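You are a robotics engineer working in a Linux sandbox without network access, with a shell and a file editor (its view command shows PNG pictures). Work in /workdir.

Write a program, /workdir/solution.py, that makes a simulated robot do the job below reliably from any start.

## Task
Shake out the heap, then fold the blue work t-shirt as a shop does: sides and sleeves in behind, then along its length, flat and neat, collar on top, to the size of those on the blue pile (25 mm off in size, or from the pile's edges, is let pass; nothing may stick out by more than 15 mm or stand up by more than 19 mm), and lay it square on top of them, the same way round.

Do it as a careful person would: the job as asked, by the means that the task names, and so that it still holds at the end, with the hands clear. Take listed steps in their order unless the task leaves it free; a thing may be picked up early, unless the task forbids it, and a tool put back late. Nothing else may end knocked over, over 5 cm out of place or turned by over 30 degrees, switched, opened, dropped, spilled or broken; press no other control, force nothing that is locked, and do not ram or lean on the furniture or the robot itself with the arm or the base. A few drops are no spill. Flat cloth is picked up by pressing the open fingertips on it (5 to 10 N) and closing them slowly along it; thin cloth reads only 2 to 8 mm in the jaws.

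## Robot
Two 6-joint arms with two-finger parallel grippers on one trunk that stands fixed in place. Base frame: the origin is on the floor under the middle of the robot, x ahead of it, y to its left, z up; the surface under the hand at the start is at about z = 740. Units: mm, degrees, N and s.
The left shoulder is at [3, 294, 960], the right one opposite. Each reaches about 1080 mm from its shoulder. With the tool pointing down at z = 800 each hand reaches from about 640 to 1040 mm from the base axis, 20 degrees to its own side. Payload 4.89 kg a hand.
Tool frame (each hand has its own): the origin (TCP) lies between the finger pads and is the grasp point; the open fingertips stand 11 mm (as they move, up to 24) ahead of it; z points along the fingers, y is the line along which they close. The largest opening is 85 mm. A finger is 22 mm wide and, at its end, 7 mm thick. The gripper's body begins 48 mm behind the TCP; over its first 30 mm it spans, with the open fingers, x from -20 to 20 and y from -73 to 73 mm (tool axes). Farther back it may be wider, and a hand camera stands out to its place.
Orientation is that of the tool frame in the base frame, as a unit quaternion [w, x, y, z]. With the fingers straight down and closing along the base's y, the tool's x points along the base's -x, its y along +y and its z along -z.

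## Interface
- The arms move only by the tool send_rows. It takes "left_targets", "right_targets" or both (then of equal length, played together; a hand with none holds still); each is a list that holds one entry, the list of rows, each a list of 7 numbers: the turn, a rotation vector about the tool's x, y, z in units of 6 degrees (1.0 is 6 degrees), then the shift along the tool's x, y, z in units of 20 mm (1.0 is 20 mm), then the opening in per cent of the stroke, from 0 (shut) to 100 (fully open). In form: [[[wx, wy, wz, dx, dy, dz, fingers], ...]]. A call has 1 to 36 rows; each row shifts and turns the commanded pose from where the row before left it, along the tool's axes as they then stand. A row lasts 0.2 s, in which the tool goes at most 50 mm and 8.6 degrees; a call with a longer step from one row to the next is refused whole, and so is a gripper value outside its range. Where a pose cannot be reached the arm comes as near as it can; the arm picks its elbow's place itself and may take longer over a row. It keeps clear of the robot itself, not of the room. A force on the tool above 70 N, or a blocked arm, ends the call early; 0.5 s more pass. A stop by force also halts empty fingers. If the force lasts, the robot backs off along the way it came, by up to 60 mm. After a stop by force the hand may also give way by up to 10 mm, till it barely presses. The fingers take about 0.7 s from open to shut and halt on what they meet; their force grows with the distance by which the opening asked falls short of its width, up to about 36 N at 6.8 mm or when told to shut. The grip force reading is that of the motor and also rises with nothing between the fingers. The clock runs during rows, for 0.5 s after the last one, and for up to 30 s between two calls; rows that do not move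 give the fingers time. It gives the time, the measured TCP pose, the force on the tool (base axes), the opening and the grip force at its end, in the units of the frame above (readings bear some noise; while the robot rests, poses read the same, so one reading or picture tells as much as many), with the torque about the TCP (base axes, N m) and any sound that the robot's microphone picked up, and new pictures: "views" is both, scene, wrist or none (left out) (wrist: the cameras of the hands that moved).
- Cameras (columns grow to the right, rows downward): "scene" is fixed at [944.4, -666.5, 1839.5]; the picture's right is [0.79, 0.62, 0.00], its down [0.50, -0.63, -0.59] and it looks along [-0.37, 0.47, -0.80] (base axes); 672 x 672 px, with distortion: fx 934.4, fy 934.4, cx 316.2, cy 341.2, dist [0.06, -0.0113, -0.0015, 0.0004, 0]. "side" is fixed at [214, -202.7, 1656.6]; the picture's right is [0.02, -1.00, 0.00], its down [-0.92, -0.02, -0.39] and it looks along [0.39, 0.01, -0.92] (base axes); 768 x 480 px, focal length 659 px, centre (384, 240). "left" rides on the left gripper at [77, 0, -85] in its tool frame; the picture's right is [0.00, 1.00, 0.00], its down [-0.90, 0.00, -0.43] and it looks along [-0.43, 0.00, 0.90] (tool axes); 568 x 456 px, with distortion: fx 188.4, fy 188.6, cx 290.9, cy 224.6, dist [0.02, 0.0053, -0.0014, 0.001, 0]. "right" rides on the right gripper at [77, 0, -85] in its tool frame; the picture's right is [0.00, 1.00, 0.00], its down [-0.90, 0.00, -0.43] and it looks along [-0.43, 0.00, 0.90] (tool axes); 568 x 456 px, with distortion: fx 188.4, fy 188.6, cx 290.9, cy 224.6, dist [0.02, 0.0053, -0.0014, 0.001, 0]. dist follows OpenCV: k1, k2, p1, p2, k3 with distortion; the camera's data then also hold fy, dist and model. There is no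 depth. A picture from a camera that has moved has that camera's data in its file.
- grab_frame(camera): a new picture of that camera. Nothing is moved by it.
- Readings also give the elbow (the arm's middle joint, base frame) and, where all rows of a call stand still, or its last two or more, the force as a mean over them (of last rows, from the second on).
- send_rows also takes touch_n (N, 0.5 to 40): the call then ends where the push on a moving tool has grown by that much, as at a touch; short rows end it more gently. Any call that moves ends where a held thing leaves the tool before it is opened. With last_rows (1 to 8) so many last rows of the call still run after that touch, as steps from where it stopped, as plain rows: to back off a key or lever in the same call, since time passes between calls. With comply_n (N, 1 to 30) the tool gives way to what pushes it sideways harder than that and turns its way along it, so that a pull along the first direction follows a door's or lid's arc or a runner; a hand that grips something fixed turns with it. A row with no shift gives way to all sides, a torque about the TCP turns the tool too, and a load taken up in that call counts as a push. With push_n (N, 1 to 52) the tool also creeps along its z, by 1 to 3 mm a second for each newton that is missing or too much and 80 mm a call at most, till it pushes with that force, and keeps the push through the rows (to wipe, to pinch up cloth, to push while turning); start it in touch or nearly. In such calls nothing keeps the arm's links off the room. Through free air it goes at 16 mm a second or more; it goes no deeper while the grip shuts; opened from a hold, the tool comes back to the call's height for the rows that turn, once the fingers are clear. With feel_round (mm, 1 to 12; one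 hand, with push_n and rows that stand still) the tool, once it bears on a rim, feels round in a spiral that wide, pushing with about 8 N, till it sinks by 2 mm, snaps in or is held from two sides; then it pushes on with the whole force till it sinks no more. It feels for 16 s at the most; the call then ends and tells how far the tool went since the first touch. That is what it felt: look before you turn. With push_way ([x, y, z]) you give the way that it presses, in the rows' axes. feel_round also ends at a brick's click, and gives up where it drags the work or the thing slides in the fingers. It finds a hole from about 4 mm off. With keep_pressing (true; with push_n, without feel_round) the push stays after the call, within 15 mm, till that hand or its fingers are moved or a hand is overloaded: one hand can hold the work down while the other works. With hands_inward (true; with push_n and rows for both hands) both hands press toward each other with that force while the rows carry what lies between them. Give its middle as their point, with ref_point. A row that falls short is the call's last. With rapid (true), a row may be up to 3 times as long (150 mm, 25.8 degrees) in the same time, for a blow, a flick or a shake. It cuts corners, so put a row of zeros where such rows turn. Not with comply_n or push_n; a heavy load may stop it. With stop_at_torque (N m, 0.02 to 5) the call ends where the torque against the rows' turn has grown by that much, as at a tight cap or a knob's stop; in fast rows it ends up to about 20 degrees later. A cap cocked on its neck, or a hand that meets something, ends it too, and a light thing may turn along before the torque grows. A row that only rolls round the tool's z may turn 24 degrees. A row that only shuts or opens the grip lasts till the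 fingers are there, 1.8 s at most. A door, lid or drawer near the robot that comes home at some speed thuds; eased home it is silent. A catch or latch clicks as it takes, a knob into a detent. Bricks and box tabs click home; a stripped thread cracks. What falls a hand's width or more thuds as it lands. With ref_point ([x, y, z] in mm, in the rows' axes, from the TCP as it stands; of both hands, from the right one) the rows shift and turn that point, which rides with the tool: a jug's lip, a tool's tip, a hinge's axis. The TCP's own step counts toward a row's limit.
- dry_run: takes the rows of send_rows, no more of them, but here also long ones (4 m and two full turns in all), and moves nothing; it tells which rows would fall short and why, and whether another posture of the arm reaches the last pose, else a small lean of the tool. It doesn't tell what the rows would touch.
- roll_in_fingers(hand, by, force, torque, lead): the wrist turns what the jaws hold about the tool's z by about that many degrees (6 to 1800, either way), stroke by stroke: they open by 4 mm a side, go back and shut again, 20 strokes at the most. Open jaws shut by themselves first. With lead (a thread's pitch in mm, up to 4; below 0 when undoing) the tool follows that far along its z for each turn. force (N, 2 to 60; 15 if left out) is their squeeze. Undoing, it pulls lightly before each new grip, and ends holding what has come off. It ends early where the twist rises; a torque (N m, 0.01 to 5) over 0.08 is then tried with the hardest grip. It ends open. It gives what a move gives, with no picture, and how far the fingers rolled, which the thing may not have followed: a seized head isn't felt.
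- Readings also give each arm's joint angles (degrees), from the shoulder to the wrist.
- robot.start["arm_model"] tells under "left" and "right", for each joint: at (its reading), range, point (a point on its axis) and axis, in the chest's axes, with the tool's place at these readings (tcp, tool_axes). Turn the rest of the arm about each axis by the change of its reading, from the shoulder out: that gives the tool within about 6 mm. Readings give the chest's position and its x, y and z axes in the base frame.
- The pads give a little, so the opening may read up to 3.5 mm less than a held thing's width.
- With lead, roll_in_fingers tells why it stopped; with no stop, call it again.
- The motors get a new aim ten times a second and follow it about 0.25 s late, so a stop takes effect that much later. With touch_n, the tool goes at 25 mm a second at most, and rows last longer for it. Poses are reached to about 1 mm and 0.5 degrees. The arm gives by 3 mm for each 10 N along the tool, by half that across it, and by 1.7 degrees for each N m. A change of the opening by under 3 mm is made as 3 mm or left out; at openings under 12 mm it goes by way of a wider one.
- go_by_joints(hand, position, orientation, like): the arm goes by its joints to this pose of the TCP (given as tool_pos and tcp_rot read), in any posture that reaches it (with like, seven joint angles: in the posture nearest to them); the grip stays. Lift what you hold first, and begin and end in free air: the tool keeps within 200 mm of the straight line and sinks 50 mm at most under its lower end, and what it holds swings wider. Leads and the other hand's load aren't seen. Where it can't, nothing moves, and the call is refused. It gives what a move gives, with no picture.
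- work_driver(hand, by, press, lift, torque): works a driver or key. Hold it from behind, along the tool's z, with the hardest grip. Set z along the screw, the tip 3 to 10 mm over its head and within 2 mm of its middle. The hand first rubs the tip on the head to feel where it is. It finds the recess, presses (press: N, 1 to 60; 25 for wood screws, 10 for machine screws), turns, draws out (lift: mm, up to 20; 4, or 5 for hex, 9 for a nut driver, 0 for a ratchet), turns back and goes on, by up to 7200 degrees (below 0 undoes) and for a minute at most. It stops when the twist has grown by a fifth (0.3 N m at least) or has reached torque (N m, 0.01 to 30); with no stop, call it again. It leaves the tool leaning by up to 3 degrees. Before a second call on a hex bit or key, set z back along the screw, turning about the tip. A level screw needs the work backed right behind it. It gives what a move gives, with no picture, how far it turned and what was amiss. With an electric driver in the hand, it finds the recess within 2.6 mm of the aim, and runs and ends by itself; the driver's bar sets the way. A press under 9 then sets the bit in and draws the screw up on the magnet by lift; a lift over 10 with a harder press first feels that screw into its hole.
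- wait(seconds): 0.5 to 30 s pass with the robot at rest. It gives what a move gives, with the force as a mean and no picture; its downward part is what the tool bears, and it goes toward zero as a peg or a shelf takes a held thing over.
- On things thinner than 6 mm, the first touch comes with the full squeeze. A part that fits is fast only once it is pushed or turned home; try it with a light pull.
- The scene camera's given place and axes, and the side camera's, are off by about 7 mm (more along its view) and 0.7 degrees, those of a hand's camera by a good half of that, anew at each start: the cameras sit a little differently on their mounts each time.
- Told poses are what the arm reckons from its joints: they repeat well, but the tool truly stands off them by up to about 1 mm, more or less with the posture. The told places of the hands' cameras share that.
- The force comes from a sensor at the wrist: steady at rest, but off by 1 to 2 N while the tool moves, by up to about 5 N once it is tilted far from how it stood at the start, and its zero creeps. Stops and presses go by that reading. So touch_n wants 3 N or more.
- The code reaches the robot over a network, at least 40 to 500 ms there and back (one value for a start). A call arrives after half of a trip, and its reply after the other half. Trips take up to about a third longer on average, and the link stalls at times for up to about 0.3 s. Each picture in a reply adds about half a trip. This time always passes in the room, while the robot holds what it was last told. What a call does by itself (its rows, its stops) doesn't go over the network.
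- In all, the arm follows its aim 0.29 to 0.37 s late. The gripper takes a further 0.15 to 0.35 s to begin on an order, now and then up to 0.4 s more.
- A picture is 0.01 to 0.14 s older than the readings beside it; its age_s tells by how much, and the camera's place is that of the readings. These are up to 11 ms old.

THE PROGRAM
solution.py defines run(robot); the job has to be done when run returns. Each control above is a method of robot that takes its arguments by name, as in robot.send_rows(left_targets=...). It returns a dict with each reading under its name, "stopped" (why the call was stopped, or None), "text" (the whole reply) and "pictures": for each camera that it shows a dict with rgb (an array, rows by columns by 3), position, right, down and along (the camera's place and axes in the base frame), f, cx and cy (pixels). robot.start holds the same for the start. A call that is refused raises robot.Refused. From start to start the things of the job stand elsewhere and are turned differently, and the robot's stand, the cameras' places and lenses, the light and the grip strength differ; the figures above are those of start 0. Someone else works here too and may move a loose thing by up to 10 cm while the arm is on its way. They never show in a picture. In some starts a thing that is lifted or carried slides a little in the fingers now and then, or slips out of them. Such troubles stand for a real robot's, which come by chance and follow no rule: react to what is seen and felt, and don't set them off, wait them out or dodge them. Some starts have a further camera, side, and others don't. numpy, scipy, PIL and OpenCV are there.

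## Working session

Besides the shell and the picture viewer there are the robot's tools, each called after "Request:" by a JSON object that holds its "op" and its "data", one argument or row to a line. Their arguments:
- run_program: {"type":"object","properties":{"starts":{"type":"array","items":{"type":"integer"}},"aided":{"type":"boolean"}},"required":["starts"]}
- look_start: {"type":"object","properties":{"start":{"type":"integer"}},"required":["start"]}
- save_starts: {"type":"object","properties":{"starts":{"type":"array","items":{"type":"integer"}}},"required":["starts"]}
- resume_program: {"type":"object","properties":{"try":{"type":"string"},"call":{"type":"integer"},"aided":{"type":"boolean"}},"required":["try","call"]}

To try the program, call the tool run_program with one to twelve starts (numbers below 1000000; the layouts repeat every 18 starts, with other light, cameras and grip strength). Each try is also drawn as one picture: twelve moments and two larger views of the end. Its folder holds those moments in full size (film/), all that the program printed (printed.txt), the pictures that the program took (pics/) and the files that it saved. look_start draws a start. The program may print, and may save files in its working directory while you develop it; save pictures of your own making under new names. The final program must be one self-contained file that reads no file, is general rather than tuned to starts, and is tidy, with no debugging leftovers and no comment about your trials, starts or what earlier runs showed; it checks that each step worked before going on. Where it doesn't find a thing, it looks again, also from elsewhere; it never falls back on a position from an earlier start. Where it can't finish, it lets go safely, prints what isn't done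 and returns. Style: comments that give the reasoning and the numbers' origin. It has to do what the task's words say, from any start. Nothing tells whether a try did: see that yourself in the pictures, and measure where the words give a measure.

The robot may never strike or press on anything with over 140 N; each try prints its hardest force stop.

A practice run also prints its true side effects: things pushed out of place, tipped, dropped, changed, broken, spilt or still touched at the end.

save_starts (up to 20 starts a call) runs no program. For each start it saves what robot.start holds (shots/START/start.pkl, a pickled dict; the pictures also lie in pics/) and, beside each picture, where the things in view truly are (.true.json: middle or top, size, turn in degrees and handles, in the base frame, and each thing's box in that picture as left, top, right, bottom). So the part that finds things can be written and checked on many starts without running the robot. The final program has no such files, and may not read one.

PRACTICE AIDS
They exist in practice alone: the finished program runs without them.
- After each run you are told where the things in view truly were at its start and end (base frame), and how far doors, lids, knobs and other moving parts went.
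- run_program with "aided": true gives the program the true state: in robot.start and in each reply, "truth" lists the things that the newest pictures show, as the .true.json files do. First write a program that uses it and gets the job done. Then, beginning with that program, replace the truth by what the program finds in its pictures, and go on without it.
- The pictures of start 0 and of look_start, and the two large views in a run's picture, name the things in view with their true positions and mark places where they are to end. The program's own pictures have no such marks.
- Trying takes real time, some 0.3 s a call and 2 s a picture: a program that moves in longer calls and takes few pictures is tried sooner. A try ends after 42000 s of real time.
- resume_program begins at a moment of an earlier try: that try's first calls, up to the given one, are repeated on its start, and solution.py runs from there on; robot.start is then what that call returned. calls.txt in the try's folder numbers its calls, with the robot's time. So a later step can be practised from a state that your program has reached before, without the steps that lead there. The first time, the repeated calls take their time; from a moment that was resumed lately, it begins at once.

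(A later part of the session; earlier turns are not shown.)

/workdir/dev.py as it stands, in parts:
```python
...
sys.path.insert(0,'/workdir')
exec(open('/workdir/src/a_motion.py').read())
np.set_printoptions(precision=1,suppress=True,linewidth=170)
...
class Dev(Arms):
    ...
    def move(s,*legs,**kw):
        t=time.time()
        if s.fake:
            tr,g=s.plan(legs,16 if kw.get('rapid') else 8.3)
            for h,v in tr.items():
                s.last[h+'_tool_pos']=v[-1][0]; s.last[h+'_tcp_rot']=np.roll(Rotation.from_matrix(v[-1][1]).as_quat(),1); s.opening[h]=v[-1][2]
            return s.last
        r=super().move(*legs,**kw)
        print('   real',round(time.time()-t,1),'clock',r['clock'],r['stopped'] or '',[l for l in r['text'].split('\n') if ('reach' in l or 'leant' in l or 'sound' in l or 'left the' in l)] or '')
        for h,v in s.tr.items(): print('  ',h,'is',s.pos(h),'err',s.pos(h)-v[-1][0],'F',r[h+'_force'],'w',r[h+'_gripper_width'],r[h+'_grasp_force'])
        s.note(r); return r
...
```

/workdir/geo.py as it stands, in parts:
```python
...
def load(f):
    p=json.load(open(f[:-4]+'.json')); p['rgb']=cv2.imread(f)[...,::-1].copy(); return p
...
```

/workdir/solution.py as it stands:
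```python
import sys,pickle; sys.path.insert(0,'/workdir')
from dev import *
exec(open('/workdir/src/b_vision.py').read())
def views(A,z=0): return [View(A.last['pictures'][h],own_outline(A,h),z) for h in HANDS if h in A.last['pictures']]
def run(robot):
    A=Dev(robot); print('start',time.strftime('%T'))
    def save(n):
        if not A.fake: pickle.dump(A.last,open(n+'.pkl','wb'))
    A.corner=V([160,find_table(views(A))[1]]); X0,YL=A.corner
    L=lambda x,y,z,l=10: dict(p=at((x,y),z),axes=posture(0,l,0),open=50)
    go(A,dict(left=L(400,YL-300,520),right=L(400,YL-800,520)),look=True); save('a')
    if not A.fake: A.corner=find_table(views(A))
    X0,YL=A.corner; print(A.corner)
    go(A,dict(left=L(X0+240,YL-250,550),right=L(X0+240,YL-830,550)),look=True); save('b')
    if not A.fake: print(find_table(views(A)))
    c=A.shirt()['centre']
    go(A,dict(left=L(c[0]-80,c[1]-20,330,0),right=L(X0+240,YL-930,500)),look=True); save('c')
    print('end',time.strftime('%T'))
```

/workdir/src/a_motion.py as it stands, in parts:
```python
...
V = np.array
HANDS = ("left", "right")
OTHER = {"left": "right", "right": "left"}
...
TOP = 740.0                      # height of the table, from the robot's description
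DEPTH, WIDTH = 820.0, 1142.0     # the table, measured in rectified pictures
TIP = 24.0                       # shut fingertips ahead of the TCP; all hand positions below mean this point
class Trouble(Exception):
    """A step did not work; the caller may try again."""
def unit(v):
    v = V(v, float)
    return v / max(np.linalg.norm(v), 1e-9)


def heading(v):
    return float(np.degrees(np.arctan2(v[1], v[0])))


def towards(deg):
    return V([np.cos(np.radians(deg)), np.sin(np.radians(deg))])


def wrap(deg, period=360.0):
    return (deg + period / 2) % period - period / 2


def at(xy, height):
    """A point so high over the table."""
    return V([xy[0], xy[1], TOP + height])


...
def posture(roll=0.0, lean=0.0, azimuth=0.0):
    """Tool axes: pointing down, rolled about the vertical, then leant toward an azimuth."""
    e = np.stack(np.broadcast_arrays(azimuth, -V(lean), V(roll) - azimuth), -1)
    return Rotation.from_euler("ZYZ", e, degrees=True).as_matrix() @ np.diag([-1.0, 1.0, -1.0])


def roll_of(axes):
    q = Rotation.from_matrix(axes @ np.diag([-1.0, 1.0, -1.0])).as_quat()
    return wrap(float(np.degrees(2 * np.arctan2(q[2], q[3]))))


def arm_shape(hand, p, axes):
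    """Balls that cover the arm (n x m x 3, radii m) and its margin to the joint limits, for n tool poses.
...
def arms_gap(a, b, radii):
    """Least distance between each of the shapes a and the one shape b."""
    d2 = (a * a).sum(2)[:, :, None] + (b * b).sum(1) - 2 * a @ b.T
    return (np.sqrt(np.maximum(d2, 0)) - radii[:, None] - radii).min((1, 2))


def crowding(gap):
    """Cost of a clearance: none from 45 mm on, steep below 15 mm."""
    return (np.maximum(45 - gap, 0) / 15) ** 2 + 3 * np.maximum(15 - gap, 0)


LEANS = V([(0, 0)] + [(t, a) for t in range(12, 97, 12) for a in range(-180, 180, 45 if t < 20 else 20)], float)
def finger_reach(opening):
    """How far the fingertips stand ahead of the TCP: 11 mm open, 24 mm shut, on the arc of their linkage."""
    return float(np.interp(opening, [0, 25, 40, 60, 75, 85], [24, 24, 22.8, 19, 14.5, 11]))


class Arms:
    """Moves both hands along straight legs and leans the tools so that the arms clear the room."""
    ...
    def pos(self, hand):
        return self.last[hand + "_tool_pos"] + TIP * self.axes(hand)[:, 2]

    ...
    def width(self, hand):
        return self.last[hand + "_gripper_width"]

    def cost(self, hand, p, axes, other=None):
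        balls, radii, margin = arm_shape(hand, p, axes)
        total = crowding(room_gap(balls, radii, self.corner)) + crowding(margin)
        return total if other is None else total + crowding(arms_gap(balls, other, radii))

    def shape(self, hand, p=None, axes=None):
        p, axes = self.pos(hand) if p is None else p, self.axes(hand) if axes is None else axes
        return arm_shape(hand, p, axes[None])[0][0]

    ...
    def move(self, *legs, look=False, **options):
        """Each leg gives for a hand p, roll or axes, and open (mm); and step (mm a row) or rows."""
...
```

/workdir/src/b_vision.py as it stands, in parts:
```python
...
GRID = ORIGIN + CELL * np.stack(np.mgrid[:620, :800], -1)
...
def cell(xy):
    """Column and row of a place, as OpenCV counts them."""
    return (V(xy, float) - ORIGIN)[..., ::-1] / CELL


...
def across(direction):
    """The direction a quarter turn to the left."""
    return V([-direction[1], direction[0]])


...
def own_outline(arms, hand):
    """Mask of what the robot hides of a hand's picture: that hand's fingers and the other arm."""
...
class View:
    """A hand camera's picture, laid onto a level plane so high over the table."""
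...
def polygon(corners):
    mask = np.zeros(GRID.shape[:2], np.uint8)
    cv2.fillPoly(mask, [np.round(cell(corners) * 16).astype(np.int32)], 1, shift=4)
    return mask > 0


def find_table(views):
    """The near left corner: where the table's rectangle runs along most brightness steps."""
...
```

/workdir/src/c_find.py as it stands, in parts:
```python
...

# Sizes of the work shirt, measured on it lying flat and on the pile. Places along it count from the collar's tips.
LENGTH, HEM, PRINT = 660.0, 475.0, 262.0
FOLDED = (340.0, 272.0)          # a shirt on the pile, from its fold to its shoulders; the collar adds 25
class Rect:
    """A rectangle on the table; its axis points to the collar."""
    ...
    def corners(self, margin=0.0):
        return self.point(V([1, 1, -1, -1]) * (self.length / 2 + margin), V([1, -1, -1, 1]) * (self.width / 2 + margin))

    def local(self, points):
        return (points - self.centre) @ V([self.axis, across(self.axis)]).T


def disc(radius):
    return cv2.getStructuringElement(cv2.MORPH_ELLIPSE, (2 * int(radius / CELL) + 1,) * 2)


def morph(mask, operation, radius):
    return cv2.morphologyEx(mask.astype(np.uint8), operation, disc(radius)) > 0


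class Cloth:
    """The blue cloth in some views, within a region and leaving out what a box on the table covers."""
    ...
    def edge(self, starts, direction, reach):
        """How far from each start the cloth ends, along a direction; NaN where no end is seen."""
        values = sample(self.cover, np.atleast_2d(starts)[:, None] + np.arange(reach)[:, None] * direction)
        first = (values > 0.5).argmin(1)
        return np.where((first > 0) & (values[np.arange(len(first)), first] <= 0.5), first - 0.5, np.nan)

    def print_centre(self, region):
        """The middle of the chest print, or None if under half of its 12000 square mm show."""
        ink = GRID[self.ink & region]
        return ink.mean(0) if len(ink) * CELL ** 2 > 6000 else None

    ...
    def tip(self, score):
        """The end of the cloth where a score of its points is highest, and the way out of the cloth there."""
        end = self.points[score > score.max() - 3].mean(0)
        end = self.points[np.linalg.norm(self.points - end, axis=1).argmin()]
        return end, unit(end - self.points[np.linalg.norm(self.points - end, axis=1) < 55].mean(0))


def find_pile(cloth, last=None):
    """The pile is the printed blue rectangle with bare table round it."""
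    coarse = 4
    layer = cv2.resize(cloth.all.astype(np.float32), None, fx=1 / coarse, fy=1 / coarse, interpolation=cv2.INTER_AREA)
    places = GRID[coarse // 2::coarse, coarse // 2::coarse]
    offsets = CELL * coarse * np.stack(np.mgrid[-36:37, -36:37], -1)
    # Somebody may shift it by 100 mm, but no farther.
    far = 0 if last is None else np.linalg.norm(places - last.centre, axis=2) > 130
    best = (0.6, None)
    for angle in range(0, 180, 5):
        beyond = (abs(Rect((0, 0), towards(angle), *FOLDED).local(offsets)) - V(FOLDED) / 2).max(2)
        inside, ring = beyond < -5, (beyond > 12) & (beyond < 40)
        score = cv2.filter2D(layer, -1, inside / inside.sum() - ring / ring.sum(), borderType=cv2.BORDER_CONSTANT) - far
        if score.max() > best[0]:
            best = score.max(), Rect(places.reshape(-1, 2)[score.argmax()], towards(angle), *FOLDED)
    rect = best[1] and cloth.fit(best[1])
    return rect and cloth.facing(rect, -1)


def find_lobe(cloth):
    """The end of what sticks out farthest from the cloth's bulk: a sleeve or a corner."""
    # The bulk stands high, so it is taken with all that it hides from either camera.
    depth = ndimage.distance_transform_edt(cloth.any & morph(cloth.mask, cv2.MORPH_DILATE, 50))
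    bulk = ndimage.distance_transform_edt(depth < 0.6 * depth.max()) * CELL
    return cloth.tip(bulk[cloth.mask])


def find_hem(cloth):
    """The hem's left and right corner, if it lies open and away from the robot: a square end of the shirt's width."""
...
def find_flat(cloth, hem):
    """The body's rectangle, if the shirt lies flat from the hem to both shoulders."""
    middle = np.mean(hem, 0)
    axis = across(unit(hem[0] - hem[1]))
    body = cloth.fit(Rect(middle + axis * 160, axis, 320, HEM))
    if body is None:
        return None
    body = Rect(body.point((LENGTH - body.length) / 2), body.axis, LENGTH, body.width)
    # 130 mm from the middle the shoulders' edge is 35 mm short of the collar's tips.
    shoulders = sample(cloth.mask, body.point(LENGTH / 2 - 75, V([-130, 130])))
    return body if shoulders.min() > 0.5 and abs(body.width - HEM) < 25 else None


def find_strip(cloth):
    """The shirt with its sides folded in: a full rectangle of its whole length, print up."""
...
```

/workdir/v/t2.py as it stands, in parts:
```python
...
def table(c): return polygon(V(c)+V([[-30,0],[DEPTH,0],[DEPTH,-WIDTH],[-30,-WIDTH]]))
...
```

```bash
cd /workdir && python - <<'EOF'
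s=open('src/c_find.py').read()
s=s.replace("Places along it count from the collar's tips.","Places along it count from the back of the neck.")
s=s.replace("660.0, 475.0, 262.0","660.0, 475.0, 258.0     # length, width and the middle of the chest print")
s=s.replace("# 130 mm from the middle the shoulders' edge is 35 mm short of the collar's tips.","# 130 mm from the middle, the shoulders' edge is 16 mm short of the neck.")
s=s.replace("LENGTH / 2 - 75, V([-130","LENGTH / 2 - 50, V([-130")
s=s.replace('''        return (points - self.centre) @ V([self.axis, across(self.axis)]).T
''','''        return (points - self.centre) @ V([self.axis, across(self.axis)]).T

    def beyond(self, points):
        """How far points lie outside; negative inside."""
        return (abs(self.local(points)) - V([self.length, self.width]) / 2).max(-1)
''')
s=s.replace("(abs(Rect((0, 0), towards(angle), *FOLDED).local(offsets)) - V(FOLDED) / 2).max(2)","Rect((0, 0), towards(angle), *FOLDED).beyond(offsets)")
open('src/c_find.py','w').write(s)
EOF
cat > src/d_job.py <<'EOF'


# ---------------------------------------------------------------- handling cloth

PINCH = 44.0        # opening for a pinch: it gathers a pleat that holds, and takes little of the shirt's width
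INSET = 20.0        # a pinch this far from an edge is safely on the cloth, and the rim is too short to flop over


class Handler:
    """Looks at the table, pinches cloth and carries it."""

    def __init__(self, robot):
        self.robot, self.arms = robot, Arms(robot)
        self.pile, self.table, self.holding = None, None, set()
        self.span, self.twist = 0.0, {}

    def spot(self, x, y):
        """A place on the table, from its near left corner."""
        return self.arms.corner + V([x, y])

    def go(self, *legs, **options):
        stopped = self.arms.move(*legs, **options)["stopped"]
        # Cloth reads 2 mm or more in the jaws, empty jaws under 1 mm.
        for hand in sorted(self.holding):
            if self.arms.width(hand) < 1.0:
                raise Trouble(f"the cloth slipped out of the {hand} hand")
        if stopped and "touch_n" not in options:
            raise Trouble(stopped)

    def views(self, hands=HANDS, height=3.0):
        return [View(self.arms.last["pictures"][hand], own_outline(self.arms, hand), height) for hand in hands]

    def lookout(self, x, y):
        """From here a camera sees the table from 245 mm nearer to 420 mm farther, clear of its own fingers."""
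        return dict(p=at(self.spot(x, y), 526), axes=posture(0, 10, 0), open=50)

    def find_room(self):
        """The start pictures show the table's left edge; a look from higher up then shows all of it."""
        self.arms.corner = V([160.0, find_table(self.views(height=0))[1]])
        self.go(dict(left=self.lookout(240, -300), right=self.lookout(240, -800)), look=True)
        self.arms.corner = find_table(self.views(height=0))
        self.table = polygon(self.spot(0, 0) + V([[-30, 0], [DEPTH, 0], [DEPTH, -WIDTH], [-30, -WIDTH]]))

    def overview(self, shift=0):
        """Both cameras look at the whole table: finds the pile anew and gives the loose cloth."""
        self.go(dict(left=self.lookout(219 + shift, -250), right=self.lookout(219 + shift, -830)), look=True)
        # The pile's rounded rim shows 9 mm below its top.
        self.pile = find_pile(Cloth(self.views(["right"], PILE_TOP - 9), self.table), self.pile) or self.pile
        if self.pile is None:
            raise Trouble("the blue pile is not to be seen")
        return Cloth(self.views(), self.table, self.pile)

    def grip_axes(self, grips, turns):
        """Tool axes for pinches {hand: (point, azimuth of closing)}: fingertips level, as upright as reach allows."""
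        axes, costs, balls = {}, {}, {}
        for hand, (point, closing) in grips.items():
            roll, lean, turn = V([(wrap(closing + turn + side), lean, turn) for turn in turns for side in (-90, 90)
                                  for lean in range(-36, 37, 6)]).T
            axes[hand] = posture(roll, lean, roll)
            other = None if len(grips) == 2 else self.arms.shape(OTHER[hand])
            fingers = np.minimum(*[self.pile.beyond(point + s * 30 * axes[hand][:, :2, 1]) for s in (-1, 1)])
            costs[hand] = (self.arms.cost(hand, at(point, 3), axes[hand], other) + 1.5 * (lean / 12) ** 2
                           + (roll / 60) ** 2 + (turn / 45) ** 2 + (np.maximum(25 - fingers, 0) / 8) ** 2)
            balls[hand], radii, _ = arm_shape(hand, at(point, 3), axes[hand])
        if len(grips) == 1:
            return {hand: axes[hand][costs[hand].argmin()] for hand in grips}
        total = V([crowding(arms_gap(balls["right"], left, radii)) for left in balls["left"]])
        i, j = np.unravel_index((total + costs["left"][:, None] + costs["right"]).argmin(), total.shape)
        return dict(left=axes["left"][i], right=axes["right"][j])

    def over(self, points, axes, height):
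        """A leg that puts the open fingertips so high over points; of a leaning pad, 22 mm wide, the lower corner."""
        return {hand: dict(p=at(point, height + 9 * np.hypot(*axes[hand][:2, 2]))
                           + (TIP - finger_reach(PINCH)) * axes[hand][:, 2], axes=axes[hand], open=PINCH)
                for hand, point in points.items()}

    def hover(self, grips, turns=(0,)):
        """Brings the hands over their pinches, and gives their axes and the cloth as each sees it from close by."""
        axes = self.grip_axes(grips, turns)
        self.go(self.over({hand: grip[0] for hand, grip in grips.items()}, axes, 110), look=True)
        near = {hand: np.linalg.norm(GRID - grip[0], axis=2) < 110 for hand, grip in grips.items()}
        return axes, {hand: Cloth(self.views([hand]), near[hand] & self.table, self.pile) for hand in grips}

    def pinch(self, points, axes, height=4.0):
        """Presses the open fingertips on the cloth with 7 N and closes them slowly along it."""
        self.go(self.over(points, axes, 45), self.over(points, axes, height + 10), self.over(points, axes, height))
        # Rows that only close would each wait for the fingers; 1 mm to and fro keeps the closing even.
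        steps = [(1.0, 0), (0.75, 1), (0.5, -1), (0.25, 1), (0, -1), (0, 0)]
        rows = [[0, 0, 0, shift / 20, 0, 0, part * PINCH / 0.85] for part, shift in steps]
        self.arms.send(points, rows, push_n=7)
        for _ in range(2):
            if any(self.arms.width(h) > 8 and self.arms.last[h + "_grasp_force"] < 18 for h in points):
                self.arms.send(points, rows[-1:] * 3)
        self.holding |= set(points)
        for hand in points:
            if self.arms.width(hand) < 1.0:
                raise Trouble(f"the {hand} hand caught no cloth")
        middle, angle, self.span = self.grip_line()
        self.twist = {hand: wrap(roll_of(self.arms.axes(hand)) - angle) for hand in HANDS}

    def pinch_tips(self, tips):
        """Pinches ends of the cloth {hand: (end, way out)}, after a second look from close by."""
        axes, close = self.hover({hand: (end - INSET * out, heading(out)) for hand, (end, out) in tips.items()},
                                 turns=(0, -22, 22, -45, 45))
        points = {}
        for hand, (end, out) in tips.items():
            cloth = close[hand]
            if cloth.area < 600:
                raise Trouble("the cloth is no longer where it was seen")
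            seen, way = cloth.tip(cloth.points @ out - np.linalg.norm(cloth.points - end, axis=1) / 3)
            if np.linalg.norm(seen - end) > 40:
                raise Trouble("the cloth is no longer where it was seen")
            points[hand] = seen - INSET * unit(out + way)
        self.pinch(points, axes)

    def grip_line(self):
        """The middle between the hands, the heading from the right one to the left one, and their distance."""
        left, right = self.arms.pos("left"), self.arms.pos("right")
        return (left + right)[:2] / 2, heading(left - right), float(np.linalg.norm(left - right))

    def line(self, middle, height, angle=90.0, **leg):
        """A leg with both hands on a level line, each keeping its roll to the cloth and its fingers off the pile."""
        for hand, side in zip(HANDS, (1, -1)):
            point = middle + side * self.span / 2 * towards(angle)
            floor = PILE_TOP + 6 if self.pile.beyond(point) < 15 else 0
            leg[hand] = dict(p=at(point, max(height, floor)), roll=wrap(self.twist[hand] + angle))
        return leg

    def stretch(self, most):
        """Draws the hands apart till the cloth between them pulls with 3 N."""
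        middle, angle, span = self.grip_line()
        step = np.append(towards(angle), 0) * max(most - span, 4) / 2
        self.go({hand: dict(p=self.arms.pos(hand) + side * step, axes=self.arms.axes(hand))
                 for hand, side in zip(HANDS, (1, -1))}, touch_n=3)
        self.span = self.grip_line()[2]

    def release(self, hands, way=(0, 0), then=None, look=False):
        """Opens, draws the fingers out of the cloth along a level way and rises."""
        self.holding -= set(hands)
        legs = [{hand: dict(p=self.arms.pos(hand) + np.append(way, rise), axes=self.arms.axes(hand)) for hand in hands}
                for rise in (40, 110)]
        self.go(dict({hand: dict(open=45) for hand in hands}, rows=4), dict(legs[0], step=20), legs[1],
                *[then] if then else [], look=look)

    def put_down(self):
        """After trouble: lays what is still held on the free part of the table and opens both hands."""
        held = [hand for hand in self.holding if self.arms.width(hand) >= 1.0 and self.arms.pos(hand)[2] > TOP + 90]
        self.holding = set()
        self.release([hand for hand in HANDS if hand not in held]) if len(held) < 2 else None
        if held:
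            aside = dict(left=self.lookout(219, -110), right=self.lookout(219, -900))
            lanes = dict(left=-220, right=-540)
            self.go(*[dict(aside, **{hand: dict(p=at(self.spot(x, lanes[hand]), height), roll=0) for hand in held})
                      for x, height in ((470, 480), (130, 60))])
            self.release(held)


# ---------------------------------------------------------------- the job

STRIP = 250.0       # width after the side folds; hanging for the last fold widens the shoulders to the pile's width
GRIP_IN = 45.0      # the last fold's pinches lie this far inside the strip's edges, on the folded-in sides
FOLD_AT = 110.0     # and this far beyond the print's middle, which gives the pile's length


class Job(Handler):

    def spread(self, start):
        """Finds the two sleeves, shakes the shirt out by them and lays it down with the hem away from the robot.

        Hanging from a sleeve, the lowest part is the other sleeve or the far corner of the hem. Held by that as
        well and laid down, either the hem lies open or the other sleeve sticks out ahead.
        """
        self.pinch_tips(dict(left=start))
        anchor = self.spot(150, -60)
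        self.go(dict(left=dict(p=at(self.arms.pos("left"), 130)), right=self.lookout(219, -900)),
                dict(left=dict(p=at(self.spot(400, -540), 766), roll=0)), dict(left={}, rows=2),
                dict(left=dict(p=at(self.spot(360, -480), 666))),
                dict(left=dict(p=at(anchor, 306)), right=self.lookout(300, -600)), look=True)
        cloth = self.loose_cloth()
        end = cloth.tip(cloth.points @ unit(self.spot(400, -540) - anchor))
        for _ in range(3):
            self.pinch_tips(dict(right=end))
            self.shake_and_lay()
            cloth = self.loose_cloth()
            end = cloth.tip(cloth.points @ towards(-20))
            if find_hem(cloth):
                break
        self.release(["left"])

    def loose_cloth(self):
        cloth = Cloth(self.views(["right"]), self.table, self.pile)
        if cloth.area < 15000:
            raise Trouble("too little of the shirt is to be seen")
        return cloth

    def shake_and_lay(self):
        middle, high = self.spot(330, -440), 616
        # The pinches are at least as far apart along the cloth as they are now.
        self.span, self.twist = self.grip_line()[2] - 20, dict(left=-90, right=-90)
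        self.go(dict(right=dict(p=at(self.arms.pos("right"), 80))), self.line(middle, high))
        self.stretch(770)
        self.span -= 30
        strokes = [self.line(middle + (35 * s, 0), high + 40 * s, step=130) for s in (1, -1, 1, -1)]
        self.go(self.line(middle, high), *[leg for stroke in strokes for leg in (stroke, dict(rows=1))],
                self.line(middle, high), rapid=True)
        self.span += 24
        y = -self.span / 2
        self.go(*[self.line(self.spot(x, y - aside), height) for x, aside, height in ((640, 60, 556), (360, 40, 276), (110, 30, 40))])
        self.release(["right"], then=dict(right=self.lookout(340, -520)), look=True)

    def flat_place(self):
        """Where the neck is to lie and the heading of the hem from it, so that both hands reach the hem."""
        def effort(place):
            body = Rect(place[0] + LENGTH / 2 * towards(place[1]), -towards(place[1]), LENGTH, HEM)
            hem = [("left", -HEM / 2), ("right", HEM / 2), ("right", STRIP / 2)]
            return (sum(self.arms.effort(hand, at(body.point(INSET - LENGTH / 2, aside), 6)) for hand, aside in hem)
                    + (place[1] / 8) ** 2 + ((place[0][0] - self.arms.corner[0] - 50) / 30) ** 2)
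        # The shirt has to hang in front of the robot's beam, which ends at x = 165.
        return min(((self.spot(x, -370 - 2 * angle), angle) for x in range(0, 121, 15) for angle in (0, -5, -10, -15)
                    if self.spot(x, 0)[0] > 275 or x == 120), key=effort)

    def lay_flat(self, hem):
        """Hangs the shirt from the hem's corners and lays it down collar first, which draws it smooth."""
        ahead = -across(unit(hem[0] - hem[1]))
        self.pinch_tips({hand: (end, unit(ahead + side * across(ahead))) for hand, end, side in zip(HANDS, hem, (1, -1))})
        middle, angle, _ = self.grip_line()
        neck, way = self.flat_place()
        start = max(-90, 235 - neck[0])

        def above(along, height):
            return self.line(neck + along * towards(way), height, way + 90)
        self.go(self.line(middle - 20 * ahead, 96, angle), above(start + 100, 676), above(start, 676))
        self.stretch(HEM)
        self.go(above(10, 616), above(LENGTH - 55, 46), above(LENGTH - 15, 6))
        self.release(HANDS)

    def fold_sides(self, cloth, body):
        """Lifts the shirt by its right fold line, so that this side hangs behind, and lays it down in an S.

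        The left side lands first, on the way out; the way back lays the chest over it and the right side under it.
        """
        ends = dict(left=(body.point(LENGTH / 2 - 16, STRIP / 2 + 2), body.axis),
                    right=(body.point(-LENGTH / 2, STRIP / 2 + 2), -body.axis))
        axes, close = self.hover({hand: (end - INSET * out, heading(out) + 90) for hand, (end, out) in ends.items()})
        points = {}
        for hand, (end, out) in ends.items():
            gap = close[hand].edge(end - 45 * out, out, 90)[0] - 45
            if not abs(gap) < 35:
                raise Trouble("the shirt's edge is not where it was seen")
            points[hand] = end + (gap - INSET) * out
        self.pinch(points, axes, 3.0)
        middle, angle, span = self.grip_line()
        angle %= 360
        # The pinches draw some cloth in, and 12 mm more make the line taut.
        self.span = span + 12
        # The hem is to end 12 mm short of the pile, with the left hand still over the table.
        left = min(self.pile.corners()[:, 1].max() + 12 + INSET + self.span, self.spot(0, -20)[1])
        end = V([self.spot(55, 0)[0], min(max(left, self.spot(0, -80)[1]), self.spot(0, -20)[1]) - self.span / 2])
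        inward = -across(body.axis)
        turn, low = STRIP + 6, STRIP - 4
        hang = end + (turn + low - 495, 0)
        centre = middle + STRIP / 2 * inward

        def lifted(point, height, part, **leg):
            return self.line(point, height, angle + part * (90 - angle), **leg)

        def laid(ahead, height, **leg):
            return self.line(end + (ahead, 0), height, **leg)
        self.go(lifted(middle, 36, 0, step=20), lifted(middle + 60 * inward + 30 * body.axis, 156, 0.09, step=30),
                lifted(centre + 0.22 * (hang - centre), 306, 0.33, step=35),
                lifted(centre + 0.65 * (hang - centre), 456, 0.67, step=35), lifted(hang, 526, 1, step=25), dict(rows=4))
        self.go(self.line(hang, 490, step=20), laid(turn, low, step=30), laid(turn - 50, low - 15, step=25),
                laid(20, 30, step=30), laid(0, 6, step=15))
        self.release(HANDS, way=(-20, 0))

    def fold_length(self, cloth, strip):
        """Lifts the strip by its fold line, so that the hem's end hangs behind, and lays both halves on the pile."""
        along = LENGTH / 2 - PRINT - FOLD_AT
        points = {}
        for hand, side in zip(HANDS, (1, -1)):
            out = side * across(strip.axis)
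            reach = cloth.edge(strip.point(along + np.linspace(-30, 30, 7)), out, 200)
            if np.isnan(reach).all():
                raise Trouble("the strip's edge is not to be seen")
            points[hand] = strip.point(along) + (np.nanmedian(reach) - GRIP_IN) * out
        axes, close = self.hover({hand: (point, heading(strip.axis)) for hand, point in points.items()})
        for hand, side in zip(HANDS, (1, -1)):
            if not abs(close[hand].edge(points[hand], side * across(strip.axis), 90)[0] - GRIP_IN) < 20:
                raise Trouble("the strip is no longer where it was seen")
        self.pinch(points, axes, 6.0)
        middle, angle, span = self.grip_line()
        angle %= 360
        self.span = span + 4
        pile = self.pile
        square = heading(pile.axis) + 90
        length = PRINT + FOLD_AT

        def lifted(point, height, part, **leg):
            return self.line(point, height, angle + part * (square - angle), **leg)

        def laid(ahead, height, **leg):
            return self.line(pile.point(ahead + 7 - pile.length / 2), PILE_TOP + height, square, **leg)
        hang = pile.point(length + 18 - pile.length / 2)
        self.go(lifted(middle, 40, 0, step=20), lifted(middle, 230, 0, step=35),
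                lifted(middle + 0.15 * (hang - middle), 440, 0.28, step=35),
                lifted(middle + 0.78 * (hang - middle), 460, 0.8, step=35),
                laid(length + 11, length + 30, step=20), dict(rows=5))
        self.go(laid(length - 55, length - 40, step=20), laid(175, 183, step=30), laid(42, 45, step=30), laid(0, 14, step=15))
        self.release(HANDS, way=-20 * pile.axis)

    def next_step(self, cloth):
        """Does what the shirt's present state calls for; True once it has been laid on the pile."""
        if cloth.area < 15000:
            raise Trouble("the shirt is not to be seen")
        strip, hem = find_strip(cloth), find_hem(cloth)
        body = hem and find_flat(cloth, hem)
        if strip:
            self.fold_length(cloth, strip)
            return True
        if body and cloth.print_centre(cloth.mask) is not None:
            self.fold_sides(cloth, body)
        elif body:
            # It lies on its face: starting from the sleeve on the right turns it over.
            self.spread(cloth.tip(cloth.points @ towards(-105)))
        elif hem:
            self.lay_flat(hem)
        else:
            self.spread(find_lobe(cloth))
        return False

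    def work(self):
        self.find_room()
        for _ in range(12):
            try:
                if self.next_step(self.overview()):
                    return
            except Trouble as trouble:
                print(f"Trying again: {trouble}.")
                self.put_down()


def run(robot):
    Job(robot).work()
EOF
python - <<'EOF'
s=open('/workdir/src/a_motion.py').read()
s=s.replace('''    def shape(self, hand''','''    def effort(self, hand, p):
        """How hard a point is to reach with a lean that still allows a pinch."""
        leans = LEANS[LEANS[:, 0] <= 36]
        return float((self.cost(hand, p, posture(0, *leans.T)) + (leans[:, 0] / 15) ** 2).min())

    def shape(self, hand''')
s+='''
    def send(self, hands, rows, **options):
        """The same rows, as they are, for some hands."""
        self.last = self.robot.send_rows(**{hand + "_targets": [rows] for hand in hands}, **options)
        self.opening.update({hand: rows[-1][6] * 0.85 for hand in hands})
'''
open('/workdir/src/a_motion.py','w').write(s)
EOF
```

```text
(no output)
```

```bash
cd /workdir && python - <<'EOF'
s=open('src/d_job.py').read()
s=s.replace("above(LENGTH - 55, 46), above(LENGTH - 15, 6))","above(LENGTH - 65, 46), above(LENGTH - 25, 6))")
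s=s.replace('''        self.release([hand for hand in HANDS if hand not in held]) if len(held) < 2 else None
''','''        if len(held) < 2:
            self.release([hand for hand in HANDS if hand not in held])
''')
open('src/d_job.py','w').write(s)
EOF
cat > build.py <<'EOF'
import sys
parts=[open(f'/workdir/src/{f}.py').read() for f in ('a_motion','b_vision','c_find','d_job')]
s=''.join(parts)
if 'final' not in sys.argv: s+=open('/workdir/src/z_dev.py').read()
open('/workdir/solution.py','w').write(s)
EOF
cat > src/z_dev.py <<'EOF'


# ======== development hooks
import os, time, traceback, pickle, re
np.set_printoptions(precision=1, suppress=True, linewidth=200)
def log(*a):
    with open('log.txt', 'a') as f: print(*a, file=f)
class DevArms(Arms):
    def plan(s, legs, turn=8.3):
        tr, g = super().plan(legs, turn); s.tr = tr
        log('  -- rows', len(next(iter(tr.values()))), {k: round(float(v)) for k, v in g.items()}, 'lean', {h: round(float(np.degrees(np.arccos(min(-x[1][2, 2] for x in v))))) for h, v in tr.items()})
        return tr, g
    def note(s, t):
        r = s.last; s.calls = getattr(s, 'calls', 0) + 1
        log('     real', round(time.time() - t), 'clock', r['clock'], r['stopped'] or '', [l for l in r['text'].split('\n') if re.search('reach|leant|sound|left the', l)] or '')
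        for h in HANDS: log('     ', h, s.pos(h) - V([*s.corner, TOP]), 'err', s.pos(h) - s.tr[h][-1][0] if h in s.tr else '', 'F', r[h + '_force'], 'w', r[h + '_gripper_width'], r[h + '_grasp_force'])
        for o in r.get('truth') or []:
            if o['name'] == 'blue work t-shirt': log('      truth', (V(o['own_corners']) - V([*s.corner, TOP])).astype(int).tolist(), 'neck', V(o['neck']) - V([*s.corner, TOP]), 'open', o['lies_open'], 'top', o['top_z'] - TOP)
    def move(s, *legs, **kw):
        t = time.time(); r = super().move(*legs, **kw); s.note(t); return r
    def send(s, *a, **kw):
        t = time.time(); super().send(*a, **kw); log('  -- send', kw); s.note(t)
COUNT = [0]
def snap(job, cloth, name, marks=(), rects=(), views=None):
    COUNT[0] += 1
    vs = views or cloth.dev_views
    w = V([v.seen + 0.02 for v in vs])[..., None]
    im = np.ascontiguousarray((V([v.rgb for v in vs]) * w).sum(0) / w.sum(0) * (0.6 + 0.6 * cloth.seen[..., None]))
    im[cloth.mask ^ morph(cloth.mask, cv2.MORPH_ERODE, 2)] = (255, 0, 0)
    for r in [job.pile, *rects]:
        if r: cv2.polylines(im, [np.round(cell(r.corners())).astype(np.int32)], True, (255, 255, 0), 1)
    for m in marks: cv2.circle(im, tuple(int(round(v)) for v in cell(m)), 3, (0, 255, 0), -1)
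    (c0, r0), (c1, r1) = cell(job.spot(-60, -1120)).astype(int), cell(job.spot(820, 50)).astype(int)
    cv2.imwrite(f'look{COUNT[0]:02d}_{name}.png', np.clip(im[max(r0, 0):r1, max(c0, 0):c1], 0, 255).astype(np.uint8)[::-1, ::-1, ::-1])
_init = Cloth.__init__
def _keep(s, views, *a, **k): _init(s, views, *a, **k); s.dev_views = views
Cloth.__init__ = _keep
class DevJob(Job):
    def __init__(s, robot):
        super().__init__(robot); s.arms = DevArms(robot)
    def keep(s, name): pickle.dump((s.arms.last, s.arms.corner, s.pile and vars(s.pile)), open(f'state{COUNT[0]:02d}_{name}.pkl', 'wb'))
    def overview(s, *a):
        c = super().overview(*a); hem = find_hem(c) if c.area else None
        strip = c.area and find_strip(c); body = hem and find_flat(c, hem)
        snap(s, c, 'over', hem or (), [r for r in (strip, body) if r]); s.keep('over')
        log('OVERVIEW', COUNT[0], 'corner', s.arms.corner, 'pile', s.pile.centre, round(heading(s.pile.axis), 1), round(s.pile.length), round(s.pile.width), 'area', c.area, 'hem', hem, *[(n, r.centre - s.arms.corner, round(heading(r.axis), 1), round(r.width)) for n, r in (('strip', strip), ('body', body)) if r])
        return c
    def loose_cloth(s):
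        c = super().loose_cloth(); snap(s, c, 'loose', find_hem(c) or ()); s.keep('loose'); log('LOOSE', COUNT[0], c.area, find_hem(c)); return c
    def pinch(s, points, axes, *a):
        log('PINCH', {h: (p - s.arms.corner, round(roll_of(axes[h]))) for h, p in points.items()}); super().pinch(points, axes, *a)
    def hover(s, grips, *a, **k):
        log('HOVER', {h: (g[0] - s.arms.corner, round(g[1])) for h, g in grips.items()}); return super().hover(grips, *a, **k)
for _n in ('spread', 'shake_and_lay', 'lay_flat', 'fold_sides', 'fold_length', 'put_down'):
    def _wrap(n):
        def f(s, *a):
            log('=====', n, time.strftime('%T')); STEPS.append(n[:8]); return getattr(Job, n)(s, *a)
        return f
    setattr(DevJob, _n, _wrap(_n))
STEPS = []
def run(robot):
    start = int(re.search(r'start(\d+)', os.getcwd()).group(1))
    exec(open('/workdir/src/variants.py').read(), globals(), dict(start=start))
    job = DevJob(robot)
    try:
        job.work()
        final_look(job)
    except Exception:
        log(traceback.format_exc()); print(traceback.format_exc()[-300:])
    print(STEPS)
def final_look(job):
    x, y = job.pile.centre - job.arms.corner
    job.go(dict(left=job.lookout(219, -250), right=job.lookout(x + 60, y)), look=True); job.keep('end')
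    job.go(dict(right=dict(p=at(job.spot(x - 60, y + 250), 130), axes=posture(-90, 55, -90)), left=job.lookout(219, -120)), look=True); job.keep('side')
EOF
cat > src/variants.py <<'EOF'
EOF
cat > fake.py <<'EOF'
import sys,pickle,os,copy
os.makedirs('/tmp/fk_start0',exist_ok=True); os.chdir('/tmp/fk_start0')
exec(open('/workdir/solution.py').read())
from v.t2 import TAB,PIL
LINES=[]
def log(*a): LINES.append(' '.join(map(str,a)))
def snap(*a,**k): pass
DevJob.keep=lambda *a: None
class F:
    def __init__(s,i):
        s.start=pickle.load(open(f'/workdir/shots/{i}/start.pkl','rb')); s.st=dict(s.start); s.st.update(stopped=None,text='',clock=0.)
    def send_rows(s,**k):
        st=dict(s.st)
        for h in HANDS:
            if h+'_targets' not in k: continue
            rows=k[h+'_targets'][0]; assert len(rows)<=36
            if 'touch_n' in k: rows=rows[:max(1,len(rows)//2)]
            p=V(st[h+'_tool_pos'],float); R=Rotation.from_quat(np.roll(st[h+'_tcp_rot'],-1))
            m=3 if k.get('rapid') else 1
            for r in rows:
                assert np.linalg.norm(r[3:6])*20<=50*m and np.linalg.norm(r[:3])*6<=8.6*m and 0<=r[6]<=100,r
                p=p+R.apply(V(r[3:6])*20); R=R*Rotation.from_rotvec(V(r[:3])*6,degrees=True)
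            st[h+'_tool_pos']=p; st[h+'_tcp_rot']=np.roll(R.as_quat(),1); st[h+'_gripper_width']=max(rows[-1][6]*.85,4)
        st['clock']=round(st['clock']+.5+.2*len(rows),1); s.st=st; return st
class FV:
    def __init__(s,mask,ink): s.seen=np.ones_like(mask); s.blue=(mask&~ink)*1.; s.rgb=None
    def behind(s,p): return polygon(p.corners(14))
def inkof(r): return polygon(Rect(r.point(LENGTH/2-PRINT),r.axis,100,110).corners())
class FJ(DevJob):
    ink=np.zeros(GRID.shape[:2],bool)
    def views(s,hands=HANDS,height=3): return [FV(s.mask,s.ink)]
    def loose_cloth(s):
        s.n+=1; S=lambda *p: polygon(V([s.spot(*q) for q in p]))
        s.mask=[S((150,-60),(495,-440),(380,-480),(200,-200)),S((110,-30),(500,-300),(520,-480),(110,-730)),S((110,-140),(580,-140),(580,-615),(110,-615))][min(s.n-1,2)]
        return super().loose_cloth()
for i in map(int,sys.argv[2:] or range(18)):
    LINES.clear(); j=FJ(F(i)); j.arms.corner=V(TAB[i],float); j.n=0
    j.table=polygon(j.spot(0, 0) + V([[-30, 0], [DEPTH, 0], [DEPTH, -WIDTH], [-30, -WIDTH]]))
    j.pile=Rect(V(PIL[i][:2])+V([-10,-3]),towards(PIL[i][2]+89),343,273)
    tip=V(pickle.load(open(__import__('glob').glob(f'/workdir/runs/01[78]_start{i}/b.pkl')[0],'rb'))['truth'][0]['own_corners'][2][:2])+V([-10,15])
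    def over(): j.go(dict(left=j.lookout(219,-250),right=j.lookout(219,-830))); return Cloth(j.views(),j.table,j.pile)
    try:
        j.mask=polygon(V([tip,tip+(200,-60),tip+(200,150)])); over(); j.spread((tip,V([-1.,0])))
        j.next_step(over())
        neck,way=j.flat_place(); b=Rect(neck+330*towards(way),-towards(way),660,475); j.mask=polygon(Rect(b.point(-8),b.axis,644,475).corners()); j.ink=inkof(b)
        j.next_step(over())
        m=j.grip_line()[0]; yl=max(min(j.pile.corners()[:,1].max()+632,j.spot(0,-20)[1]),j.spot(0,-80)[1])
        b=Rect((j.spot(48+STRIP/2,0)[0],yl+36-330),(0,1),660,STRIP); j.mask=polygon(b.corners()); j.ink=inkof(b)
        j.next_step(over()); final_look(j)
    except Trouble as e: LINES.append('TROUBLE '+str(e)); print('TROUBLE',e)
    print(i,'clock',j.arms.last['clock'],'flat',neck-j.arms.corner,way)
    for l in LINES:
        if l.startswith('====='): stage=l.split()[1]
        m=re.search(r"'room': (-?\d+), 'limits': (-?\d+), 'arms': (-?\d+)",l)
        if sys.argv[1]=='v' or (m and min(map(int,m.groups()))<int(sys.argv[1])): print('   ',stage if 'stage' in dir() else '',l)
EOF
python build.py; python fake.py 15
```

```text
0 clock 151.7 flat [  45. -350.] -10
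    shake_and_lay   -- rows 27 {'room': 6, 'limits': 41, 'arms': 310} lean {'left': 72, 'right': 48}<string>:902: RuntimeWarning: invalid value encountered in arccos
Traceback (most recent call last):
  File "/workdir/fake.py", line 44, in <module>
    j.next_step(over())
    ~~~~~~~~~~~^^^^^^^^
  File "<string>", line 874, in next_step
  File "<string>", line 948, in f
  File "<string>", line 781, in lay_flat
  File "<string>", line 680, in stretch
  File "<string>", line 569, in go
  File "<string>", line 911, in move
  File "<string>", line 240, in move
  File "<string>", line 902, in plan
ValueError: cannot convert float NaN to integer
```

```bash
cd /workdir && sed -i 's/np.arccos(min(-x\[1\]\[2, 2\] for x in v))/np.arccos(min(1, min(-x[1][2, 2] for x in v)))/' src/z_dev.py && python build.py && python fake.py 15
```

```text
0 clock 151.7 flat [  45. -350.] -10
    shake_and_lay   -- rows 27 {'room': 6, 'limits': 41, 'arms': 310} lean {'left': 72, 'right': 48}
1 clock 127.3 flat [  15. -350.] -10
    shake_and_lay   -- rows 20 {'room': 110, 'limits': -60, 'arms': 366} lean {'right': 12}
    shake_and_lay   -- rows 12 {'room': 117, 'limits': -20, 'arms': 369} lean {'left': 21, 'right': 12}
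2 clock 128.7 flat [  90. -360.] -5
3 clock 126.9 flat [  15. -350.] -10
4 clock 128.1 flat [  30. -350.] -10
5 clock 128.3 flat [  15. -360.] -5
    shake_and_lay   -- rows 27 {'room': 7, 'limits': 42, 'arms': 309} lean {'left': 72, 'right': 48}
    fold_sides   -- rows 16 {'room': 145, 'limits': 105, 'arms': 7} lean {'left': 12, 'right': 8}
    fold_sides   -- rows 4 {'room': 74, 'limits': 116, 'arms': 12} lean {'left': 6, 'right': 6}
    fold_length   -- rows 9 {'room': 32, 'limits': 44, 'arms': 5} lean {'left': 12, 'right': 48}
6 clock 127.3 flat [  15. -350.] -10
    spread   -- rows 12 {'room': 178, 'limits': 9, 'arms': 353} lean {'right': 12}
    spread   -- rows 4 {'room': 75, 'limits': 13, 'arms': 361} lean {'right': 6}
    shake_and_lay   -- rows 20 {'room': 110, 'limits': -59, 'arms': 367} lean {'right': 12}
    shake_and_lay   -- rows 12 {'room': 118, 'limits': -19, 'arms': 371} lean {'left': 21, 'right': 12}
7 clock 152.7 flat [  45. -350.] -10
    shake_and_lay   -- rows 27 {'room': 7, 'limits': 42, 'arms': 309} lean {'left': 72, 'right': 48}
    fold_length   -- rows 41 {'room': 78, 'limits': -169, 'arms': 50} lean {'left': 84, 'right': 24}
    fold_length   -- rows 25 {'room': 59, 'limits': -142, 'arms': 43} lean {'left': 82, 'right': 22}
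8 clock 152.3 flat [   0. -350.] -10
    shake_and_lay   -- rows 20 {'room': 110, 'limits': 0, 'arms': 346} lean {'right': 12}
    shake_and_lay   -- rows 20 {'room': 110, 'limits': 0, 'arms': 348} lean {'right': 12}
9 clock 128.5 flat [  30. -350.] -10
    lay_flat   -- rows 8 {'room': 65, 'limits': 13, 'arms': 289} lean {'left': 12, 'right': 0}
10 clock 126.5 flat [   0. -350.] -10
11 clock 154.1 flat [  60. -350.] -10
    shake_and_lay   -- rows 27 {'room': 7, 'limits': 42, 'arms': 308} lean {'left': 72, 'right': 48}
    shake_and_lay   -- rows 27 {'room': 7, 'limits': 42, 'arms': 316} lean {'left': 72, 'right': 48}
    fold_length   -- rows 21 {'room': 39, 'limits': 29, 'arms': -8} lean {'left': 21, 'right': 84}
TROUBLE no way that is clear of the furniture
12 clock 30.8 flat [  54. -254.] -10
    shake_and_lay   -- rows 27 {'room': 0, 'limits': 38, 'arms': 309} lean {'left': 72, 'right': 48}
13 clock 127.3 flat [  15. -350.] -10
14 clock 152.3 flat [  60. -360.] -5
    shake_and_lay   -- rows 3 {'room': 8, 'limits': 86, 'arms': 443} lean {'left': 0, 'right': 0}
15 clock 152.3 flat [  30. -350.] -10
    shake_and_lay   -- rows 27 {'room': 14, 'limits': 42, 'arms': 308} lean {'left': 72, 'right': 48}
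16 clock 153.1 flat [  60. -360.] -5
    shake_and_lay   -- rows 27 {'room': 7, 'limits': 45, 'arms': 308} lean {'left': 72, 'right': 48}
    shake_and_lay   -- rows 27 {'room': 7, 'limits': 45, 'arms': 316} lean {'left': 72, 'right': 48}
    fold_length   -- rows 28 {'room': 10, 'limits': 19, 'arms': 35} lean {'left': 58, 'right': 72}
    fold_length   -- rows 9 {'room': 9, 'limits': 31, 'arms': 15} lean {'left': 24, 'right': 72}
    fold_length   -- rows 21 {'room': 14, 'limits': 49, 'arms': 14} lean {'left': 21, 'right': 84}
17 clock 151.3 flat [   0. -350.] -10
    shake_and_lay   -- rows 20 {'room': 115, 'limits': -63, 'arms': 365} lean {'right': 12}
    shake_and_lay   -- rows 12 {'room': 178, 'limits': -31, 'arms': 367} lean {'right': 12}
    shake_and_lay   -- rows 20 {'room': 115, 'limits': -63, 'arms': 367} lean {'right': 12}
    shake_and_lay   -- rows 12 {'room': 117, 'limits': -23, 'arms': 369} lean {'left': 21, 'right': 12}
    lay_flat   -- rows 16 {'room': 27, 'limits': 12, 'arms': 308} lean {'left': 12, 'right': 12}
    fold_sides   -- rows 16 {'room': 121, 'limits': 9, 'arms': 122} lean {'left': 8, 'right': 24}
```

```bash
cd /workdir && python - <<'EOF'
s=open('src/d_job.py').read()
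s=s.replace("((640, 60, 556), (360, 40, 276), (110, 30, 40))","((640, 100, 556), (360, 65, 276), (110, 35, 40))")
a=s.index('    def lookout('); b=s.index('    def find_room(')
s=s[:a]+'''    def lookout(self, hand, x, y):
        """From here a camera sees the table from 245 mm nearer to 420 mm farther, clear of its own fingers.

        Where the arm does not reach so far, the hand stays back and leans more.
        """
        ways = [dict(p=at(self.spot(x - 11 * more, y), 526), axes=posture(0, 10 + more, 0), open=50) for more in (0, 5, 10)]
        return next((way for way in ways if self.arms.cost(hand, way["p"], way["axes"][None])[0] < 2), ways[-1])

'''+s[b:]
import re
s=re.sub(r'(left|right)=self.lookout\(',r'\1=self.lookout("\1", ',s)
open('src/d_job.py','w').write(s)
for f in ('src/z_dev.py','fake.py'):
    s=open(f).read(); s=re.sub(r'(left|right)=(job|j).lookout\(',r'\1=\2.lookout("\1", ',s)
    s=s.replace("        return tr, g\n","""        if os.environ.get('TRACE'):
            for h, v in tr.items(): log('     ', h, ' '.join(f'{np.degrees(np.arccos(min(1,-x[1][2, 2]))):.0f}@{heading(x[1][:, 2]):.0f}' for x in v[::3] + v[-1:]))
        return tr, g
""")
    open(f,'w').write(s)
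EOF
python build.py; for i in 16 12 7 8 5; do TRACE=1 python fake.py v $i | sed -n '/fold_length/,$p' | grep -v "real\|err" | cut -c1-200 | sed -n '1p;8,20p'; done
```

```text
    fold_length ===== fold_length 00:36:35
    fold_length       left 6@-0 6@-0 6@-0
    fold_length       right 6@180 6@180 6@180
    fold_length   -- send {'push_n': 7}
    fold_length   -- rows 40 {'room': 57, 'limits': 53, 'arms': 52} lean {'left': 60, 'right': 24}
    fold_length       left 9@-0 12@0 12@0 12@0 12@0 12@0 12@-34 18@-54 27@-59 36@-60 46@-59 57@-59 60@-60 60@-60 60@-60
    fold_length       right 9@180 20@-180 24@-180 24@-180 24@-180 24@-180 15@179 11@-158 12@-135 12@-135 12@-135 12@-135 12@-135 12@-135 12@-135
    fold_length   -- rows 28 {'room': 10, 'limits': 19, 'arms': 35} lean {'left': 58, 'right': 72}
    fold_length       left 58@-60 50@-60 42@-60 33@-60 24@-60 24@-75 24@-86 24@-94 24@-100 24@-100 24@-100
    fold_length       right 11@-126 11@-99 11@-68 11@-34 12@-0 21@-0 37@11 58@18 72@20 72@20 72@20
    fold_length   -- rows 9 {'room': 9, 'limits': 31, 'arms': 15} lean {'left': 24, 'right': 72}
    fold_length       left 24@-100 24@-100 24@-100 24@-100
    fold_length       right 72@20 72@20 72@20 72@20
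    fold_length   -- rows 21 {'room': 14, 'limits': 49, 'arms': 14} lean {'left': 21, 'right': 84}
    fold_length ===== fold_length 00:36:37
    fold_length       left 6@0 6@0 6@0
    fold_length       right 12@-180 12@180 12@180
    fold_length   -- send {'push_n': 7}
    fold_length   -- rows 40 {'room': 58, 'limits': 18, 'arms': 60} lean {'left': 84, 'right': 24}
    fold_length       left 3@0 0@0 0@0 0@0 3@-40 12@-45 21@-57 30@-59 39@-60 48@-60 63@-58 79@-59 84@-60 84@-60 84@-60
    fold_length       right 18@-180 24@-180 24@-180 24@-180 21@179 12@-180 12@-180 12@-180 12@-180 12@-180 12@-180 12@-180 12@180 12@180 12@180
    fold_length   -- rows 25 {'room': 10, 'limits': 26, 'arms': 36} lean {'left': 79, 'right': 84}
    fold_length       left 79@-60 65@-60 54@-60 45@-64 36@-80 36@-95 36@-100 36@-100 36@-100 36@-100
    fold_length       right 10@180 2@180 12@20 30@20 48@20 66@20 77@9 84@0 84@0 84@0
    fold_length   -- rows 9 {'room': 10, 'limits': 32, 'arms': 3} lean {'left': 36, 'right': 84}
    fold_length       left 36@-100 36@-100 36@-100 36@-100
    fold_length       right 84@-0 84@-0 84@-0 84@-0
    fold_length   -- rows 17 {'room': 59, 'limits': 52, 'arms': 21} lean {'left': 32, 'right': 84}
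    fold_length ===== fold_length 00:36:39
    fold_length       left 6@-0 6@-0 6@-0
    fold_length       right 6@180 6@180 6@180
    fold_length   -- send {'push_n': 7}
    fold_length   -- rows 40 {'room': 62, 'limits': 76, 'arms': 41} lean {'left': 48, 'right': 12}
    fold_length       left 9@-0 12@0 12@0 12@0 12@0 12@0 12@0 18@-12 27@-19 36@-20 41@-19 46@-20 48@-20 48@-20 48@-20
    fold_length       right 3@180 0@0 0@0 6@93 12@90 12@90 12@90 11@68 12@34 12@0 11@-19 12@-39 12@-45 12@-45 12@-45
    fold_length   -- rows 25 {'room': 36, 'limits': 92, 'arms': 52} lean {'left': 46, 'right': 60}
    fold_length       left 46@-20 38@-20 30@-20 24@-25 24@-40 24@-40 24@-40 24@-40 24@-40 24@-40
    fold_length       right 10@-59 10@-121 24@-154 39@-160 48@-160 48@-160 53@-149 60@-140 60@-140 60@-140
    fold_length   -- rows 9 {'room': 51, 'limits': 105, 'arms': 40} lean {'left': 24, 'right': 60}
    fold_length       left 24@-40 24@-40 24@-40 24@-40
    fold_length       right 60@-140 60@-140 60@-140 60@-140
    fold_length   -- rows 20 {'room': 63, 'limits': 111, 'arms': 63} lean {'left': 21, 'right': 54}Traceback (most recent call last):
  File "/workdir/fake.py", line 51, in <module>
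    print(i,'clock',j.arms.last['clock'],'flat',neck-j.arms.corner,way)
                                                ^^^^
NameError: name 'neck' is not defined
Traceback (most recent call last):
  File "/workdir/fake.py", line 51, in <module>
    print(i,'clock',j.arms.last['clock'],'flat',neck-j.arms.corner,way)
                                                ^^^^
NameError: name 'neck' is not defined
```

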